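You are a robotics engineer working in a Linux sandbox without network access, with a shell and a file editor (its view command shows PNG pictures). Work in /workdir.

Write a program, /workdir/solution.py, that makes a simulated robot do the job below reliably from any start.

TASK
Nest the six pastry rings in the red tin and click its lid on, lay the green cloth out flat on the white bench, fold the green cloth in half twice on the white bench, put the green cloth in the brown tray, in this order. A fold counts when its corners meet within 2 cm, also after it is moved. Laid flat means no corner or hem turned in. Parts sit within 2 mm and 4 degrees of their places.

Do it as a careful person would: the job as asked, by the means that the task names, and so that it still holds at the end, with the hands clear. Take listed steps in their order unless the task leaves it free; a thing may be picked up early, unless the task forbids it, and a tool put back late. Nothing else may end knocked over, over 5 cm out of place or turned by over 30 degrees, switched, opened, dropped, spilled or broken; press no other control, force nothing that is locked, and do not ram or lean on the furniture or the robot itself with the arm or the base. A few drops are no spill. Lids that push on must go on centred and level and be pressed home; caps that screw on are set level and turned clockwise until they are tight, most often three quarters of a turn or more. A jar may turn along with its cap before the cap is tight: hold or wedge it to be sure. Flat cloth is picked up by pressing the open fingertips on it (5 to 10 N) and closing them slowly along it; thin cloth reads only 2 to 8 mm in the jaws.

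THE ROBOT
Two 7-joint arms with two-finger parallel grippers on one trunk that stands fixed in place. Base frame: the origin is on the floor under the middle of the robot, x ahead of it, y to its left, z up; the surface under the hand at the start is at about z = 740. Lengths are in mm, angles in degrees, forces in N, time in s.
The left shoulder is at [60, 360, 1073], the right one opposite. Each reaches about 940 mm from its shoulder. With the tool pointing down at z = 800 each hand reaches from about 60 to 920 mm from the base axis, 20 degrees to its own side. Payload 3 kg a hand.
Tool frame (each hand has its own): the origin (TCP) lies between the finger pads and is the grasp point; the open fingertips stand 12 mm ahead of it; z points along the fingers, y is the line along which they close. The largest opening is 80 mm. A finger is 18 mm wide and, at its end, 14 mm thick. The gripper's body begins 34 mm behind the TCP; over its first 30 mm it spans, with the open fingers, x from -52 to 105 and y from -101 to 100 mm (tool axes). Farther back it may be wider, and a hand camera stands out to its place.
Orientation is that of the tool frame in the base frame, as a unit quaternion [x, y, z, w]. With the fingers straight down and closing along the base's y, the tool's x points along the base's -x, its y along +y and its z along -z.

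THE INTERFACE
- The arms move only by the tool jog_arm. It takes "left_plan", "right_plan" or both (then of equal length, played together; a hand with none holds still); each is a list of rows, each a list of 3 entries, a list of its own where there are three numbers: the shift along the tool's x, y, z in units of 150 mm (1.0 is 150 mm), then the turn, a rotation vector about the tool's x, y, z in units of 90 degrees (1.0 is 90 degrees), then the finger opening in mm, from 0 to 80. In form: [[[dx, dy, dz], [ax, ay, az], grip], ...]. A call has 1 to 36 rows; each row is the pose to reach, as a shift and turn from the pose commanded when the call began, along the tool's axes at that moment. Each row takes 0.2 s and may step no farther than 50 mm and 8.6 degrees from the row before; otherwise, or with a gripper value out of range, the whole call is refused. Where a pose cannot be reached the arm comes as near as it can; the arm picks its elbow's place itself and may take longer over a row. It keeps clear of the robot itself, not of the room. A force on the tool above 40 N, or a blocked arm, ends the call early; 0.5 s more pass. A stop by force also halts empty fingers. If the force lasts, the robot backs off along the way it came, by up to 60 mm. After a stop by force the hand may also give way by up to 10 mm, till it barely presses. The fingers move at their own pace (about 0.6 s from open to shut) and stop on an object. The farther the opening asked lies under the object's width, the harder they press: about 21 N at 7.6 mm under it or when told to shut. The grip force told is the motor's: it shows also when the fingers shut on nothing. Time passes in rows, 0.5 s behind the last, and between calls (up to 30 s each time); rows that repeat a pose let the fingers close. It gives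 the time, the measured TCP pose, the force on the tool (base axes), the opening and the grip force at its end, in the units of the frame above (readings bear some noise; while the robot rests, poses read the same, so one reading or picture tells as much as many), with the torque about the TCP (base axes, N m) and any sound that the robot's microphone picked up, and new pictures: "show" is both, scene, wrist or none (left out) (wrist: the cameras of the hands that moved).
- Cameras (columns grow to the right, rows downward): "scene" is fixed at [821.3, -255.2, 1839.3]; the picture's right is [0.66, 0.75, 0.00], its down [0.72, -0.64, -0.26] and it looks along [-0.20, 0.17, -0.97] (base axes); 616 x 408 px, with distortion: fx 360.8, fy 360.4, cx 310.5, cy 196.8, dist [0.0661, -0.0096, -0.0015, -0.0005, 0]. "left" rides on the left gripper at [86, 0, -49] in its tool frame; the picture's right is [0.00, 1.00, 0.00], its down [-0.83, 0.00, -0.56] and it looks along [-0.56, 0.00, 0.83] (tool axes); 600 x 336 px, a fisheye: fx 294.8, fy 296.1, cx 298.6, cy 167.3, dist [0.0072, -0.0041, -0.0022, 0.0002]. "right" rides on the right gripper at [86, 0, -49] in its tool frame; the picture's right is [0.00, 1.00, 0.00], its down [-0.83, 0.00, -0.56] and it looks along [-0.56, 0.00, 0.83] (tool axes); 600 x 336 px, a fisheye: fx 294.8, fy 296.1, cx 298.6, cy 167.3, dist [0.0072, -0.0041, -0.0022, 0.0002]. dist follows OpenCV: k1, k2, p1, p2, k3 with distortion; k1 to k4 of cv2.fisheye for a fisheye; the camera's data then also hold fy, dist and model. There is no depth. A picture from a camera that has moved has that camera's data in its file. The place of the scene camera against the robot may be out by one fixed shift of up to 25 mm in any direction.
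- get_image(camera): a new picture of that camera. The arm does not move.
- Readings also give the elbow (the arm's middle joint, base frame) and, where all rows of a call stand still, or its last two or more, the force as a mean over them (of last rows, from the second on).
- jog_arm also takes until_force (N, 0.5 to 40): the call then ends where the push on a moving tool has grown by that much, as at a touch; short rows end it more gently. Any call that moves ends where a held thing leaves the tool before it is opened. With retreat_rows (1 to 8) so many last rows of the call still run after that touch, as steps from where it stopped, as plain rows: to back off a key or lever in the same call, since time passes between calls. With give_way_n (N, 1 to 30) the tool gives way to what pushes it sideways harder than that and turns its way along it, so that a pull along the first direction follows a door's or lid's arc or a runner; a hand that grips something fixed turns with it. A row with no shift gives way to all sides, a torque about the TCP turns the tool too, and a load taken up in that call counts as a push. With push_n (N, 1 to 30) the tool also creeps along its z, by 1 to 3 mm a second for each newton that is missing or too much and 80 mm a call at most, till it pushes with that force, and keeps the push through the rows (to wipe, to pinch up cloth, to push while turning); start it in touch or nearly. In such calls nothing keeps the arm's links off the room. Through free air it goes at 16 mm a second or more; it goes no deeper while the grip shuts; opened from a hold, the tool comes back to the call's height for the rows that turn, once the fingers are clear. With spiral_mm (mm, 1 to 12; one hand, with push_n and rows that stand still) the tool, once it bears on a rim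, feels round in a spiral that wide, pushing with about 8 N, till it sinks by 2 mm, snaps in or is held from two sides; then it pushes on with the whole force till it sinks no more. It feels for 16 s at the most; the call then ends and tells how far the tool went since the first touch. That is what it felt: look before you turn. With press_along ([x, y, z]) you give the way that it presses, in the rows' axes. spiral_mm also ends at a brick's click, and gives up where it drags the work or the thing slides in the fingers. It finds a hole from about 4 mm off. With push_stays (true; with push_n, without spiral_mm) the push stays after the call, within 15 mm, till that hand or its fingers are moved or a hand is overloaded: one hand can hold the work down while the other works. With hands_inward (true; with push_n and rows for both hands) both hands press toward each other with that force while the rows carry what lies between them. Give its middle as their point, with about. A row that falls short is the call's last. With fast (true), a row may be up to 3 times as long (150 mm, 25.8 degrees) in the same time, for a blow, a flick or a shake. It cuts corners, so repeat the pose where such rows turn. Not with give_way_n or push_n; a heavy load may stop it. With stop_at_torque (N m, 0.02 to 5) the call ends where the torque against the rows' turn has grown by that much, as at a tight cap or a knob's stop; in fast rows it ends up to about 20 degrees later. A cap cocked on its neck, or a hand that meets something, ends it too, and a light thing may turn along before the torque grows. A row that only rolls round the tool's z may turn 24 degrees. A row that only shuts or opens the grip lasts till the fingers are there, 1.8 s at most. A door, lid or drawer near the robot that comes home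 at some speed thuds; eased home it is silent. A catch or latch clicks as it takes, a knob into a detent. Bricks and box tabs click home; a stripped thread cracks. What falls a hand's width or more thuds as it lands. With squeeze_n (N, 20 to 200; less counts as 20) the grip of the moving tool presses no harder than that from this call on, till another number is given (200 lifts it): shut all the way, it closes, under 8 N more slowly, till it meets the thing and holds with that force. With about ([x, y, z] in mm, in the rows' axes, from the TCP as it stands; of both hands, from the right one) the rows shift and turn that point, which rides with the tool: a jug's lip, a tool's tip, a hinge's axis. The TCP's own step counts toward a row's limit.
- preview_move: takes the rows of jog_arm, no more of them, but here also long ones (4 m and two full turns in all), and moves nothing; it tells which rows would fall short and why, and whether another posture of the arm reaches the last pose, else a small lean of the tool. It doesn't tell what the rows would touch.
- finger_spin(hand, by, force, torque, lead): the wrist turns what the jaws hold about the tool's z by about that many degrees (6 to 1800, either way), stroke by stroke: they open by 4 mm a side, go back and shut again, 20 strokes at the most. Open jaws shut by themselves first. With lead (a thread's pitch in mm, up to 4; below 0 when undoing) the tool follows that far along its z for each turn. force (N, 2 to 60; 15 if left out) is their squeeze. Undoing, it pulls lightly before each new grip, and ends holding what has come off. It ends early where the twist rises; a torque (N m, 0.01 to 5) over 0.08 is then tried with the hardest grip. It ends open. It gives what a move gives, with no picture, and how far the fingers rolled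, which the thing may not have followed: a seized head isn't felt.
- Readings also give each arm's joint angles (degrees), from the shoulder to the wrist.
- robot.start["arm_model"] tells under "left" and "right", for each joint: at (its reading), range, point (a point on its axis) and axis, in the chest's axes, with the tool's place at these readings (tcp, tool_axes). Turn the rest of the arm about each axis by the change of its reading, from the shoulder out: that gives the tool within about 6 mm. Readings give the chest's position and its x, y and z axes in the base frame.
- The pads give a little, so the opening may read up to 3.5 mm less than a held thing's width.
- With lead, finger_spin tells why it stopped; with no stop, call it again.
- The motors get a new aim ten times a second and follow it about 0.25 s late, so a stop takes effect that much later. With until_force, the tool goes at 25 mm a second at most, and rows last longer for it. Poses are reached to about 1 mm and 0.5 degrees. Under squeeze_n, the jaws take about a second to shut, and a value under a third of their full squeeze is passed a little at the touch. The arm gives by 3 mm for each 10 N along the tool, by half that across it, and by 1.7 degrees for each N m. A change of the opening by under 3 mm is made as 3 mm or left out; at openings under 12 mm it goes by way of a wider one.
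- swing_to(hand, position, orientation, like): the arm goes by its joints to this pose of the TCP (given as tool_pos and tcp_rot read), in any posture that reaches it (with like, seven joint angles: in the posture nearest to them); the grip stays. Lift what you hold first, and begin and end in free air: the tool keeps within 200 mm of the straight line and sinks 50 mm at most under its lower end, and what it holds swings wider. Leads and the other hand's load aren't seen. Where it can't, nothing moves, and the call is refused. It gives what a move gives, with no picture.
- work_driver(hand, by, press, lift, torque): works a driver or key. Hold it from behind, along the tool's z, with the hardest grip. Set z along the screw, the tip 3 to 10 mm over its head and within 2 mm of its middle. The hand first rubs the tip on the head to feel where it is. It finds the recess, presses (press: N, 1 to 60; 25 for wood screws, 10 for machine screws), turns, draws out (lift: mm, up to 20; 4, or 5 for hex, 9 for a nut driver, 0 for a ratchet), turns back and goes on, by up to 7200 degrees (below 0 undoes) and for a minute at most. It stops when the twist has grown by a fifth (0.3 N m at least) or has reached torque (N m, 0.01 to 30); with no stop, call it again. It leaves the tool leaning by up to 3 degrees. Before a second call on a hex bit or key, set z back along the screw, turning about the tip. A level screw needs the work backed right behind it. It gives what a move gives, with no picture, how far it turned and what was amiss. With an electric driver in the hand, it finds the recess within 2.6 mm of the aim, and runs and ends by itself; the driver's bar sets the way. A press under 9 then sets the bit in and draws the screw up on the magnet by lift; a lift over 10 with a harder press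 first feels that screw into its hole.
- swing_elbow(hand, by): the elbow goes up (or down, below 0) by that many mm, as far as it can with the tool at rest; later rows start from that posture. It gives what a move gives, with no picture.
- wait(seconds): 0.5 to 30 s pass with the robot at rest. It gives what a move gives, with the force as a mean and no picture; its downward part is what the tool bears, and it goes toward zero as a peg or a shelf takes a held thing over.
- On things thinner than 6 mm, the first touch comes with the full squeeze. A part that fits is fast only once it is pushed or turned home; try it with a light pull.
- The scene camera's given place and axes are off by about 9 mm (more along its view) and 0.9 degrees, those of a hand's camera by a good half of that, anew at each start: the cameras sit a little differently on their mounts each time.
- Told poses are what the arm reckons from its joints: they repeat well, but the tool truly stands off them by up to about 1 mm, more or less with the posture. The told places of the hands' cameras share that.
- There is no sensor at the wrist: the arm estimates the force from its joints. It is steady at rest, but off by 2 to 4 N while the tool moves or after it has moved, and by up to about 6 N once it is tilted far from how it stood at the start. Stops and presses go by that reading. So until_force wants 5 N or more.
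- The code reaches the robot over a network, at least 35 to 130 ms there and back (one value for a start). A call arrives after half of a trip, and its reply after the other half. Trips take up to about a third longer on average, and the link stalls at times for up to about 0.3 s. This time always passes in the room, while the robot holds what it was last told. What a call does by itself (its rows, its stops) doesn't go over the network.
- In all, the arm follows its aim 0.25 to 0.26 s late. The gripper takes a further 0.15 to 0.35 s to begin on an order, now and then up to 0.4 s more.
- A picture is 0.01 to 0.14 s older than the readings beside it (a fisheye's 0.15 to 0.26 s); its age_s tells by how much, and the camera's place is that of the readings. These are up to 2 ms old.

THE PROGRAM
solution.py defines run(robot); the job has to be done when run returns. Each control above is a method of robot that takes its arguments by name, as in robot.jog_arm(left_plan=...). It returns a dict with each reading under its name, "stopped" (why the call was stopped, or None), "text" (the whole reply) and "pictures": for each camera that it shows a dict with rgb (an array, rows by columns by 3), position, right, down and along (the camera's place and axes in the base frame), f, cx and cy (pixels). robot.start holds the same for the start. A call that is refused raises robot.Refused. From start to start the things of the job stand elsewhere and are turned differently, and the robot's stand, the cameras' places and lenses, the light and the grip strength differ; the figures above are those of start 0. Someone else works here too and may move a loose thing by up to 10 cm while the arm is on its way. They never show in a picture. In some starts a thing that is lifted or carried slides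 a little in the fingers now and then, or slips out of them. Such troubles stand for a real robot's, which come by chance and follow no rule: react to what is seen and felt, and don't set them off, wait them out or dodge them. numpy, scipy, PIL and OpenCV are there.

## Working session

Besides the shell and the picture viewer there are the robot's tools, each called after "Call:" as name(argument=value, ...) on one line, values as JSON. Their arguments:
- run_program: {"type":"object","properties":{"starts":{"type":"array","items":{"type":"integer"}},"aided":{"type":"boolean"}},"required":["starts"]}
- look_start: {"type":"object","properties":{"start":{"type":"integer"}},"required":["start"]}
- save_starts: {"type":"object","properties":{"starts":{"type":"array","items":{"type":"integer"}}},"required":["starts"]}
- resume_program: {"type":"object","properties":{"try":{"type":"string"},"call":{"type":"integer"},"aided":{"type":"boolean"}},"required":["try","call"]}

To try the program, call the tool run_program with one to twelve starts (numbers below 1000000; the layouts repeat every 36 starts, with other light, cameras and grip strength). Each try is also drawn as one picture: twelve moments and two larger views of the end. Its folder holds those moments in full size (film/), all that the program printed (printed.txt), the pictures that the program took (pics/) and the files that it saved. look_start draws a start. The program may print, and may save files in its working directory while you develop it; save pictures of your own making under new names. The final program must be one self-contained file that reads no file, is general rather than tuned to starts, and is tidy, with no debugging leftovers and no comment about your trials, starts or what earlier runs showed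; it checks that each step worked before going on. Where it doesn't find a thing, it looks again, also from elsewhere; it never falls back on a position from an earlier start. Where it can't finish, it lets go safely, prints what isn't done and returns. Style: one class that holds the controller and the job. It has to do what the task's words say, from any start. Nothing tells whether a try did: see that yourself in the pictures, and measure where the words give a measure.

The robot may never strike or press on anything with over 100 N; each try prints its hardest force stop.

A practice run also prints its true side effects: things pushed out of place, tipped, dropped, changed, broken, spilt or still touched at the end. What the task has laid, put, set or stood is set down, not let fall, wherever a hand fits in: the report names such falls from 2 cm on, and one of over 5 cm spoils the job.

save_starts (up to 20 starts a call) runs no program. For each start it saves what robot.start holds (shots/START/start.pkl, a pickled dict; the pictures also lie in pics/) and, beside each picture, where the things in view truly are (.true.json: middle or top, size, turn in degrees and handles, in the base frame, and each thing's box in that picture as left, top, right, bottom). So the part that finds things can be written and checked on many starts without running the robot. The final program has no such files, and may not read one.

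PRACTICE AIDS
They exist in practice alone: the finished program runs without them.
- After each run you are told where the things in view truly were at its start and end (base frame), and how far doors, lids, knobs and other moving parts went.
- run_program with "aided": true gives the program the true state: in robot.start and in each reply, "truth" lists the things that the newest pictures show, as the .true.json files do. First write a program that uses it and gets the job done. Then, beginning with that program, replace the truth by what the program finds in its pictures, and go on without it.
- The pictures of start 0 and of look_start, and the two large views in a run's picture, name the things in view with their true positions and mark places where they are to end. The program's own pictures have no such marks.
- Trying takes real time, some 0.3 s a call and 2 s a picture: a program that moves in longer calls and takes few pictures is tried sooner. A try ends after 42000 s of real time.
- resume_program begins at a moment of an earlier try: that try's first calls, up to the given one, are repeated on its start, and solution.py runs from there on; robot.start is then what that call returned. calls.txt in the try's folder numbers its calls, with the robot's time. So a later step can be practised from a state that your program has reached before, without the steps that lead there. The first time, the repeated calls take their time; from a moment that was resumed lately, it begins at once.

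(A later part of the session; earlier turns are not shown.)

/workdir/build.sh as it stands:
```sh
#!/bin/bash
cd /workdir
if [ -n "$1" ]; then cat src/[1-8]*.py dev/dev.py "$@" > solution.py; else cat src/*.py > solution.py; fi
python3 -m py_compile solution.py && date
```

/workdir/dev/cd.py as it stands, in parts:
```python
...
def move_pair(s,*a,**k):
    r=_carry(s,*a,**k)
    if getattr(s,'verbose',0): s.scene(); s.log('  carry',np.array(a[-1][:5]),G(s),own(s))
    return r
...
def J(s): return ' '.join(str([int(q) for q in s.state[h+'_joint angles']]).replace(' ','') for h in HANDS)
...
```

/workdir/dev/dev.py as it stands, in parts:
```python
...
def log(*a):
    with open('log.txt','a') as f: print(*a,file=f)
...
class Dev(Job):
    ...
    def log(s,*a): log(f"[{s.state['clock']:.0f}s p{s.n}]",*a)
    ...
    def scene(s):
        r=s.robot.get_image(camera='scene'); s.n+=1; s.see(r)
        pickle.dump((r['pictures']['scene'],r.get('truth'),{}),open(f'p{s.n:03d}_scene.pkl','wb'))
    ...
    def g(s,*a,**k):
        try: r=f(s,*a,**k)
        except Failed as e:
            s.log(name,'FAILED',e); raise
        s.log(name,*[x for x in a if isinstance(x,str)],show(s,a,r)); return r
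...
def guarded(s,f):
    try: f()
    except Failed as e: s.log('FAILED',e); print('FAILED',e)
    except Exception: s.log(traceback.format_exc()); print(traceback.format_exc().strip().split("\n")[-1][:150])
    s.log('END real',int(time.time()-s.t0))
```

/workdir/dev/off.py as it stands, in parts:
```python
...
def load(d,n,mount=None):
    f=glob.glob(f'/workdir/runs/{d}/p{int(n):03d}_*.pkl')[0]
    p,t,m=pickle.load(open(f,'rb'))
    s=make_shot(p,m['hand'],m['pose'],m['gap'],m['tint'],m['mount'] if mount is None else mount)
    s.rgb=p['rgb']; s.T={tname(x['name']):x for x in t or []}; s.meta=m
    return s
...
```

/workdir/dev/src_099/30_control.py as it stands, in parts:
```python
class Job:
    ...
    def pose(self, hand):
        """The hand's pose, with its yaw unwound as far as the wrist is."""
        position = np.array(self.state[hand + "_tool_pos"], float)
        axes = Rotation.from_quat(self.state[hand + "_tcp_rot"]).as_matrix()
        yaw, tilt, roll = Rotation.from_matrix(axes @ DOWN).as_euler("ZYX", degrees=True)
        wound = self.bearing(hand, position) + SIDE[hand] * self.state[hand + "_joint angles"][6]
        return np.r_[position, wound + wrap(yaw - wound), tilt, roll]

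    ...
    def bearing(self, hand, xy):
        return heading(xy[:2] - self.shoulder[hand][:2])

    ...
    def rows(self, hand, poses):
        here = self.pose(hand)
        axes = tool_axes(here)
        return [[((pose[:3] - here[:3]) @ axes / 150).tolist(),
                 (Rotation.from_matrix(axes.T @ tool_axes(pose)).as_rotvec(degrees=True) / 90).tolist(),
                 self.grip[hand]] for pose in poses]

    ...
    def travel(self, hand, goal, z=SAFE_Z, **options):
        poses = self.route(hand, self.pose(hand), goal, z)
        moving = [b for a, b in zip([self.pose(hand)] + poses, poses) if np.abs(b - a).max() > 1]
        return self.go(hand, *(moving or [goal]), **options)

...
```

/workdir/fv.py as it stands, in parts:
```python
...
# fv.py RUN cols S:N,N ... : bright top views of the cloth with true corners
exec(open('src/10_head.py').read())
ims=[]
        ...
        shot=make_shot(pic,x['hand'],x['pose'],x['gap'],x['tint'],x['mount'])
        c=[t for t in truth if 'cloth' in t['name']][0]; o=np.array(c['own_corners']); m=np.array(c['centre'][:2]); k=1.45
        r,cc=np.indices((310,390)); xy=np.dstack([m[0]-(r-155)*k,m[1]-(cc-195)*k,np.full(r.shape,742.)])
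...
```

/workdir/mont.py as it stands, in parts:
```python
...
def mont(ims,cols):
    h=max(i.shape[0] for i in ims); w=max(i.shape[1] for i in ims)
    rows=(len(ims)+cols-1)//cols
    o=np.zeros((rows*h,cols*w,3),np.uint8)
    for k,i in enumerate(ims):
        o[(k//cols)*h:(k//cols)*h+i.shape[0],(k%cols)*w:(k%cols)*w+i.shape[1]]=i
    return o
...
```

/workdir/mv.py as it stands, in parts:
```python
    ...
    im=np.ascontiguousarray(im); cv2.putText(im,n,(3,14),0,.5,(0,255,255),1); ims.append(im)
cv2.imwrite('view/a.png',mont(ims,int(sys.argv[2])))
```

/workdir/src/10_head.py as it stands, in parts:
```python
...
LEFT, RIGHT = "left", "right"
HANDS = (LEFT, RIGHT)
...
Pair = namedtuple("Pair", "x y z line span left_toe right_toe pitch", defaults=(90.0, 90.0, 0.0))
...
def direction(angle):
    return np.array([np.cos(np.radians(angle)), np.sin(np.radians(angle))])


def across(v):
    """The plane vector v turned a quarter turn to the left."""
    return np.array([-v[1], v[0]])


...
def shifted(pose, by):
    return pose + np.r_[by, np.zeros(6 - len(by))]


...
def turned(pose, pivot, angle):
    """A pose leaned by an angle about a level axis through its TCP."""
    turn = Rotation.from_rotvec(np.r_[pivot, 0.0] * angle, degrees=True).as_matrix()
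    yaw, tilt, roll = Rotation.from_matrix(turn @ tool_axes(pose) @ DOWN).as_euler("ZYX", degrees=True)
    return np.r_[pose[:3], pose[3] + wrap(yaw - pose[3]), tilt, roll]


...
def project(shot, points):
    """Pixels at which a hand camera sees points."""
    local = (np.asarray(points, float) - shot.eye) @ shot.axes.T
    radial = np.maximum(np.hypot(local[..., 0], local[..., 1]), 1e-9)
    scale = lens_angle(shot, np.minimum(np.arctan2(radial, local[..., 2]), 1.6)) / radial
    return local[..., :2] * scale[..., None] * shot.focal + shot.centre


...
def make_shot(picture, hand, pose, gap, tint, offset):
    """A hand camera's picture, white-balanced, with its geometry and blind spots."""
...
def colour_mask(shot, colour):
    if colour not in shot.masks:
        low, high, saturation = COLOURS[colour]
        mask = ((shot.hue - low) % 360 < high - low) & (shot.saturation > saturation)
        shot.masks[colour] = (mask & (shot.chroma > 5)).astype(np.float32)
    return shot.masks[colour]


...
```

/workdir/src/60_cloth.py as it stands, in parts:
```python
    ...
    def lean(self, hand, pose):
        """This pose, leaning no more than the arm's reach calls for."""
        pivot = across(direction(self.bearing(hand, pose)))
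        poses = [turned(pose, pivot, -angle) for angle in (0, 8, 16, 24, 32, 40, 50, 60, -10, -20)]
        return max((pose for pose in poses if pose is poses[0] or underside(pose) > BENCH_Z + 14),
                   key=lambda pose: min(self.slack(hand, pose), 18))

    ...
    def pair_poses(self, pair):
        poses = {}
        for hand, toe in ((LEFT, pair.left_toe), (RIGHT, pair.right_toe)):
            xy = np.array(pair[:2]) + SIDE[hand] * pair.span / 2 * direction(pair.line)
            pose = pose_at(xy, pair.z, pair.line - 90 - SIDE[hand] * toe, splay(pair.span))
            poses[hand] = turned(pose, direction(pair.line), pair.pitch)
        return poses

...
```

```bash
cd /workdir; grep -H VIEWS runs/100_start{10,15,27}/log.txt | cut -c1-120; cat > cv.py <<'E'
import sys,glob,cv2,pickle,re,numpy as np
from mont import mont
# cv.py cols RUN_startS:N,N : bright raw crops round the true corner stack, with true corners
exec(open('src/10_head.py').read())
ims=[]
for it in sys.argv[2:]:
    st,ns=it.split(':')
    for n in ns.split(','):
        pic,truth,x=pickle.load(open(glob.glob(f'runs/{st}/p{int(n):03d}_*.pkl')[0],'rb'))
        shot=make_shot(pic,x['hand'],x['pose'],x['gap'],x['tint'],x['mount'])
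        o=np.array([t for t in truth if 'cloth' in t['name']][0]['own_corners'],float); px=project(shot,o); c=px.mean(axis=0); k=1.7; W,H=370,270
        M=np.array([[k,0,W/2-k*c[0]],[0,k,H/2-k*c[1]]]); im=cv2.warpAffine(np.ascontiguousarray(pic['rgb'][...,::-1]),M,(W,H),flags=cv2.INTER_CUBIC).astype(np.float32)
        m=cv2.warpAffine(colour_mask(shot,'cloth'),M,(W,H))>.5
        im=(255*np.clip(im*0.55/np.median(im[m][:,1]),0,1)**0.9).astype(np.uint8)
        for i,q in enumerate(px): cv2.circle(im,tuple(int(v) for v in M@np.r_[q,1]),2,[(0,0,255),(0,255,255),(255,0,0),(255,0,255)][i],-1)
        cv2.putText(im,f"{st[-2:]}:{n}",(3,14),0,.5,(0,0,255),1); ims.append(im)
cv2.imwrite('view/a.png',mont(ims,int(sys.argv[1])))
E
python3 cv.py 4 100_start10:94,95,96,97 100_start15:82,83,84,85 100_start27:111,112,113,114
```

```text
runs/100_start10/log.txt:[729s p97] VIEWS f2 left [94, 95, 96, 97] [459.5 216. ] -45
runs/100_start15/log.txt:[703s p85] VIEWS f2 left [82, 83, 84, 85] [383.  200.5] -45
runs/100_start27/log.txt:[1418s p114] VIEWS f2 left [111, 112, 113, 114] [397.5 181. ] -45
```

View /workdir/view/a.png

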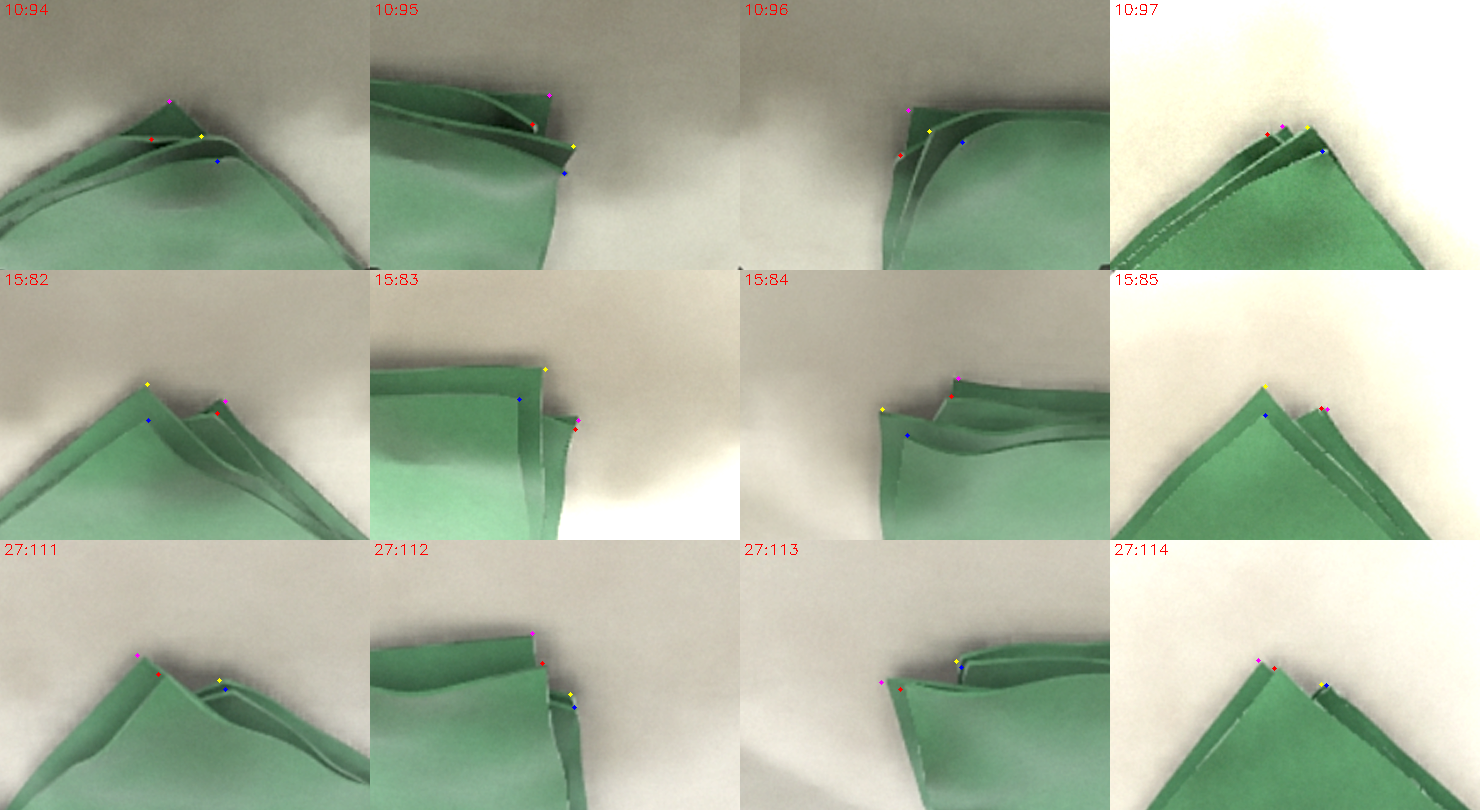

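```bash
cd /workdir; for s in 15 27 10; do echo == $s; awk '/VIEWS f2/{f=1} f' runs/100_start$s/log.txt | cut -c1-170 | grep -v "^ *mid\|touch\|find_tray" | head -42; done
```

```text
== 15
[703s p85] VIEWS f2 left [82, 83, 84, 85] [383.  200.5] -45
[710s p86] cloth_outline area 44 (362,-46 a87 b4) (538,-57 a87 b4) (554,192 a87 b4) (374,193 a97 b5)
      own [[388,204,746],[372,197,743],[378,191,746],[390,205,741]] nn 9 all 20 open 0.26 top 755
   lies_folded 2 True mid [458.   73.6] ax 88 L [244.  245.9] B [182.6 178.6] rough 6 blunt 9
[732s p88] slide_tray 
[736s p89] cloth_outline area 44 (362,-46 a88 b5) (539,-57 a83 b3) (552,194 a90 b3) (372,198 a100 b4)
      own [[388,204,746],[372,197,743],[378,191,746],[390,205,741]] nn 9 all 20 open 0.26 top 755
   corner p90 right [537.6 -56. ] moved [-1.9  0.6] true-seen [-159.6  247. ] z746 a92
[748s p90] pinch right [518.8 -25.  755.9  87.1  -0.2  14.4] Fz 6 gap 3.9
[764s p91] cloth_outline area 44 (563,-374 a88 b5) (734,-398 a81 b3) (771,-162 a87 b8) (592,-132 a95 b5)
      own [[603,-124,749],[588,-130,748],[601,-137,751],[606,-123,745]] nn 15 all 20 open 0.26 top 766
   corner p92 right [ 733.  -392.7] moved [-1.   5.2] true-seen [-132.   255.7] z751 a90
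[776s p92] pinch right [ 715.7 -359.6  759.8   80.7    0.    14.5] Fz 7 gap 3.1
[796s p93] cloth_outline area 44 (583,-393 a95 b6) (747,-403 a98 b1) (769,-166 a87 b6) (593,-150 a102 b4)
      own [[606,-143,750],[592,-151,748],[607,-159,751],[608,-142,745]] nn 16 all 19 open 0.26 top 768
   corner p94 right [ 746.2 -405.1] moved [-1.  -2.6] true-seen [-139.2  246.1] z751 a91
[808s p94] pinch right [ 727.7 -373.5  757.8   85.2   -0.1   13.8] Fz 6 gap 7.0
[820s p95] cloth_outline area 42 (560,-385 a89 b8) (717,-392 a94 b3) (732,-148 a86 b4) (553,-150 a102 b4)
      own [[564,-143,749],[551,-152,748],[567,-159,751],[567,-142,745]] nn 16 all 19 open 0.25 top 776
   lies_folded 2 True mid [ 640.5 -270. ] ax 90 L [241.7 248.2] B [181.6 159.3] rough 7 blunt 10
[820s p95] stow 
[820s p96] MARK stowed [[-3,-1,9],[-16,-10,8],[0,-17,11],[0,0,5]] at [ 567. -142.] nn 16 all 19 top 36
[840s p98] slide_tray 
[856s p99] slide_tin [717.4  61.  740. ]
[860s p101] MARK end [[-2,2,9],[-11,14,8],[-17,-1,11],[0,0,5]] at [ 620. -463.] nn 15 all 18 top 29
[860s p102] END real 2429
== 27
[1418s p114] VIEWS f2 left [111, 112, 113, 114] [397.5 181. ] -45
[1426s p115] cloth_outline area 45 (409,-64 a90 b4) (588,-55 a87 b3) (567,199 a85 b4) (385,178 a93 b4)
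      own [[391,178,747],[404,184,744],[405,185,747],[386,176,743]] nn 7 all 21 open 0.26 top 758
   lies_folded 2 True mid [488.1  65.1] ax -85 L [246.2 249.2] B [179.8 182.7] rough 4 blunt 7
[1448s p117] slide_tray 
[1451s p118] cloth_outline area 45 (409,-64 a91 b3) (589,-53 a89 b2) (568,200 a80 b4) (390,175 a95 b5)
      own [[391,178,747],[404,184,744],[405,185,747],[386,176,743]] nn 7 all 21 open 0.26 top 758
   corner p119 right [586.  -51.6] moved [-2.5  1.7] true-seen [-182.   235.6] z744 a90
[1464s p119] pinch right [563.6 -24.2 756.5  94.8   0.   14.8] Fz 9 gap 7.9
[1481s p120] cloth_outline area 44 (662,-367 a87 b5) (836,-359 a74 b5) (829,-118 a84 b5) (640,-124 a106 b3)
      own [[650,-123,753],[660,-111,747],[660,-111,752],[640,-123,750]] nn 10 all 24 open 0.26 top 770
   lies_folded 2 False mid [ 739.9 -237.6] ax -87 L [253.6 239.1] B [172.1 190.7] rough 9 blunt 14
   corner p121 right [ 830.9 -349.2] moved [-4.7  9.3] true-seen [-180.9  226.2] z753 a94
[1492s p121] pinch right [ 802.6 -319.   764.1   91.6   -0.3   14.5] Fz 8 gap 3.1
[1504s p122] cloth_outline area 45 (658,-378 a94 b4) (828,-377 a87 b5) (840,-136 a85 b5) (653,-135 a112 b3)
      own [[664,-133,753],[674,-121,747],[673,-121,752],[654,-131,750]] nn 11 all 23 open 0.26 top 768
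   corner p123 right [ 828.2 -368.8] moved [-0.2  7.9] true-seen [-164.2  235.8] z753 a87
[1515s p123] pinch right [ 802.9 -336.6  769.    87.3   -0.3   14.8] Fz 10 gap 2.9
[1522s p123] Traceback (most recent call last):
  File "solution.py", line 2068, in guarded
    try: f()
         ~^^
  File "solution.py", line 2224, in <lambda>
    s=Dev(robot); s.limit=1500; guarded(s,lambda:whole(s))
                                                 ~~~~~^^^
  File "solution.py", line 2221, in whole
    s.do(); s.scene()
    ~~~~^^
  File "solution.py", line 2016, in do
    step()
    ~~~~^^
  File "solution.py", line 1994, in cloth_to_tray
    return self.stow(self.fold_cloth())
           ~~~~~~~~~^^^^^^^^^^^^^^^^^^^
  File "solution.py", line 2204, in h
    r=g(s,*a,**k)
  File "solution.py", line 2062, in g
    try: r=f(s,*a,**k)
           ~^^^^^^^^^^
  File "solution.py", line 1983, in stow
    points = self.see_cloth(330, TRAY_FLOOR_Z + 5)
  File "solution.py", line 2168, in see_cloth
== 10
[729s p97] VIEWS f2 left [94, 95, 96, 97] [459.5 216. ] -45
[735s p98] cloth_outline area 45 (436,-29 a93 b7) (605,-48 a90 b4) (634,201 a86 b5) (462,217 a88 b7)
      own [[455,210,753],[462,220,754],[470,218,756],[457,214,741]] nn 13 all 20 open 0.26 top 756
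   lies_folded 2 True mid [531.   85.5] ax 84 L [247.6 254. ] B [178.9 180.9] rough 4 blunt 8
[757s p100] slide_tray 
[760s p101] cloth_outline area 45 (435,-29 a92 b6) (605,-48 a92 b4) (632,201 a90 b4) (463,219 a93 b5)
      own [[455,210,753],[462,220,754],[470,218,756],[457,214,741]] nn 13 all 20 open 0.26 top 756
   corner p102 right [601.2 -46.9] moved [-3.6  1.3] true-seen [-146.2  256.9] z753 a97
[773s p102] pinch right [582.2 -14.4 756.8  84.   -0.4  14.7] Fz 9 gap 6.5
[788s p103] cloth_outline area 44 (617,-363 a87 b3) (790,-397 a78 b4) (837,-153 a88 b4) (667,-116 a89 b7)
      own [[659,-123,759],[665,-118,760],[674,-121,761],[662,-120,745]] nn 15 all 20 open 0.26 top 761
   lies_folded 2 True mid [ 725.1 -255.2] ax 80 L [241.2 252.1] B [180.3 175.4] rough 5 blunt 8
[788s p103] stow 
[788s p104] MARK stowed [[-3,-3,19],[3,2,20],[12,-1,21],[0,0,5]] at [ 662. -120.] nn 15 all 20 top 21
[808s p106] slide_tray 
[823s p107] slide_tin [551.9 471.  740. ]
[825s p109] MARK end [[-4,3,19],[2,-3,20],[1,-12,21],[0,0,5]] at [ 696. -395.] nn 15 all 20 top 21
[825s p110] END real 2080
```

```bash
cd /workdir; cat > dev/h1.py <<'E'
def run(robot):
    s=Dev(robot)
    def body():
        s.scene(); print([ (t['name'],t.get('centre') or t.get('top'),t.get('size')) for t in s.T.values() if 'ring' not in t['name']])
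        p=s.pair_poses(Pair(638,230,950,0,293))
        s.travel(LEFT,s.lean(LEFT,shifted(p[LEFT],[0,60])),z=950); s.travel(RIGHT,s.lean(RIGHT,p[RIGHT]),z=950)
        s.move_pair(Pair(638,230,950,0,293)); print(J(s))
        def prev(goal):
            plans={}
            for h in HANDS:
                a=s.pose(h); plans[h+'_plan']=s.rows(h,[a+(goal[h]-a)*t for t in np.linspace(0,1,9)[1:]])
            r=robot.preview_move(**plans); t=r['text']
            log(t[:400]); import re
            m=re.findall(r'row (\d+)[^;]*?(other arm|joint|reach)[^;]*; short by ([\d.]+)',t)
            return 'ok' if 'short by' not in t else (m[0] if m else t[:80])
        for x in (590,638):
          for y in (230,170,110):
            for extra in (0,12,24):
                for pitch in (0,):
                    q=s.pair_poses(Pair(x,y,1233,0,293)); g={h:s.lean(h,q[h]) for h in HANDS}
                    pv=across(direction(s.bearing(RIGHT,q[RIGHT]))); g[RIGHT]=turned(g[RIGHT],pv,-extra)
                    print(x,y,extra,g[LEFT][3:],g[RIGHT][3:],prev(g))
    guarded(s,body)
E
./build.sh dev/cd.py dev/h1.py
```

```text
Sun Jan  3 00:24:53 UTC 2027
```

Call:
run_program(starts=[0], aided=true)

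```text
start 0: the program ran to its end; ended at 11 s after 22 calls; force stops 0; side effects: none; picture: runs/101_start0/film.png
truly, at the start (base frame, mm): red tin middle [758.0, 290.0, 750.0], turned 90.0 degrees; purple pastry ring middle [674.0, 141.0, 755.0], turned -95.0 degrees; green pastry ring middle [565.0, 266.0, 755.0], turned -78.0 degrees; yellow pastry ring middle [674.0, 215.0, 755.0], turned -176.0 degrees; orange pastry ring middle [638.0, 368.0, 755.0], turned 144.0 degrees; pink pastry ring middle [596.0, 96.0, 755.0], turned -117.0 degrees; teal pastry ring middle [813.0, 147.0, 755.0], turned 23.0 degrees; red tin lid middle [882.0, 378.0, 764.0], turned 97.0 degrees; green cloth middle [783.0, -54.0, 759.0], its own corners [[732.0, 77.0, 741.0], [824.0, 4.0, 741.0], [826.0, -106.0, 766.0], [685.0, -155.0, 741.0]], 25% lying open; white bench top [810.0, -10.0, 740.0], turned -90.0 degrees; shift tray top [670.0, -410.0, 744.0], turned -90.0 degrees; brown tray middle [670.0, -410.0, 755.0], turned -90.0 degrees
truly, at the end (base frame, mm): red tin middle [758.0, 290.0, 750.0], turned 90.0 degrees; purple pastry ring middle [674.0, 141.0, 755.0], turned -95.0 degrees; green pastry ring middle [565.0, 266.0, 755.0], turned -78.0 degrees; yellow pastry ring middle [674.0, 215.0, 755.0], turned -176.0 degrees; orange pastry ring middle [638.0, 368.0, 755.0], turned 144.0 degrees; pink pastry ring middle [596.0, 96.0, 755.0], turned -117.0 degrees; teal pastry ring middle [813.0, 147.0, 755.0], turned 23.0 degrees; red tin lid middle [882.0, 378.0, 764.0], turned 97.0 degrees; green cloth middle [783.0, -54.0, 759.0], its own corners [[732.0, 77.0, 741.0], [824.0, 4.0, 741.0], [826.0, -106.0, 766.0], [685.0, -155.0, 741.0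]], 25% lying open; white bench top [810.0, -10.0, 740.0], turned -90.0 degrees; shift tray top [670.0, -410.0, 744.0], turned -90.0 degrees
[('red tin', [758.0, 290.0, 750.0], [72.0, 72.0, 20.0]), ('red tin lid', [882.0, 378.0, 764.0], [74.0, 74.0, 49.0]), ('green cloth', [783.0, -54.0, 759.0], None), ('white bench', [810.0, -10.0, 740.0], [1220.0, 680.0]), ('shift tray', [670.0, -410.0, 744.0], [244.0, 314.0]), ('brown tray', [670.0, -410.0, 755.0], [250.0, 320.0, 30.0])]
[-22,51,49,74,-39,70,-151] [42,40,16,78,-11,62,60]
590 230 0 [-179.9    7.9    1.5] [-0.3 -4.3  6.7] ok
590 230 12 [-179.9    7.9    1.5] [ -1.6 -10.7  17. ] ok
590 230 24 [-179.9    7.9    1.5] [ -4.2 -16.8  27.7] ok
590 170 0 [-179.9    7.7    2.2] [0. 0. 0.] ok
590 170 12 [-179.9    7.7    2.2] [-0.6 -7.   9.8] ok
590 170 24 [-179.9    7.7    2.2] [ -2.4 -13.8  19.8] ok
590 110 0 [-179.3   15.     5.7] [0. 0. 0.] ok
590 110 12 [-179.3   15.     5.7] [-0.6 -7.6  9.4] ok
590 110 24 [-179.3   15.     5.7] [ -2.5 -14.9  19. ] ok
638 230 0 [-179.6   15.7    2.9] [-1.1 -9.4 13. ] ('7', 'other arm', '7.0')
638 230 12 [-179.6   15.7    2.9] [ -3.3 -16.1  23.2] ('8', 'other arm', '9.0')
638 230 24 [-179.6   15.7    2.9] [ -6.9 -22.3  34.1] ok
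638 170 0 [-179.4   15.5    4.2] [-0.3 -5.   6.2] ok
638 170 12 [-179.4   15.5    4.2] [ -1.7 -12.5  15.8] ok
638 170 24 [-179.4   15.5    4.2] [ -4.5 -19.5  25.9] ok
638 110 0 [-178.3   22.6    8.3] [0. 0. 0.] ('8', 'other arm', '37.0')
638 110 12 [-178.3   22.6    8.3] [-0.6 -8.1  8.9] ok
638 110 24 [-178.3   22.6    8.3] [ -2.6 -16.   18.2] ok
```

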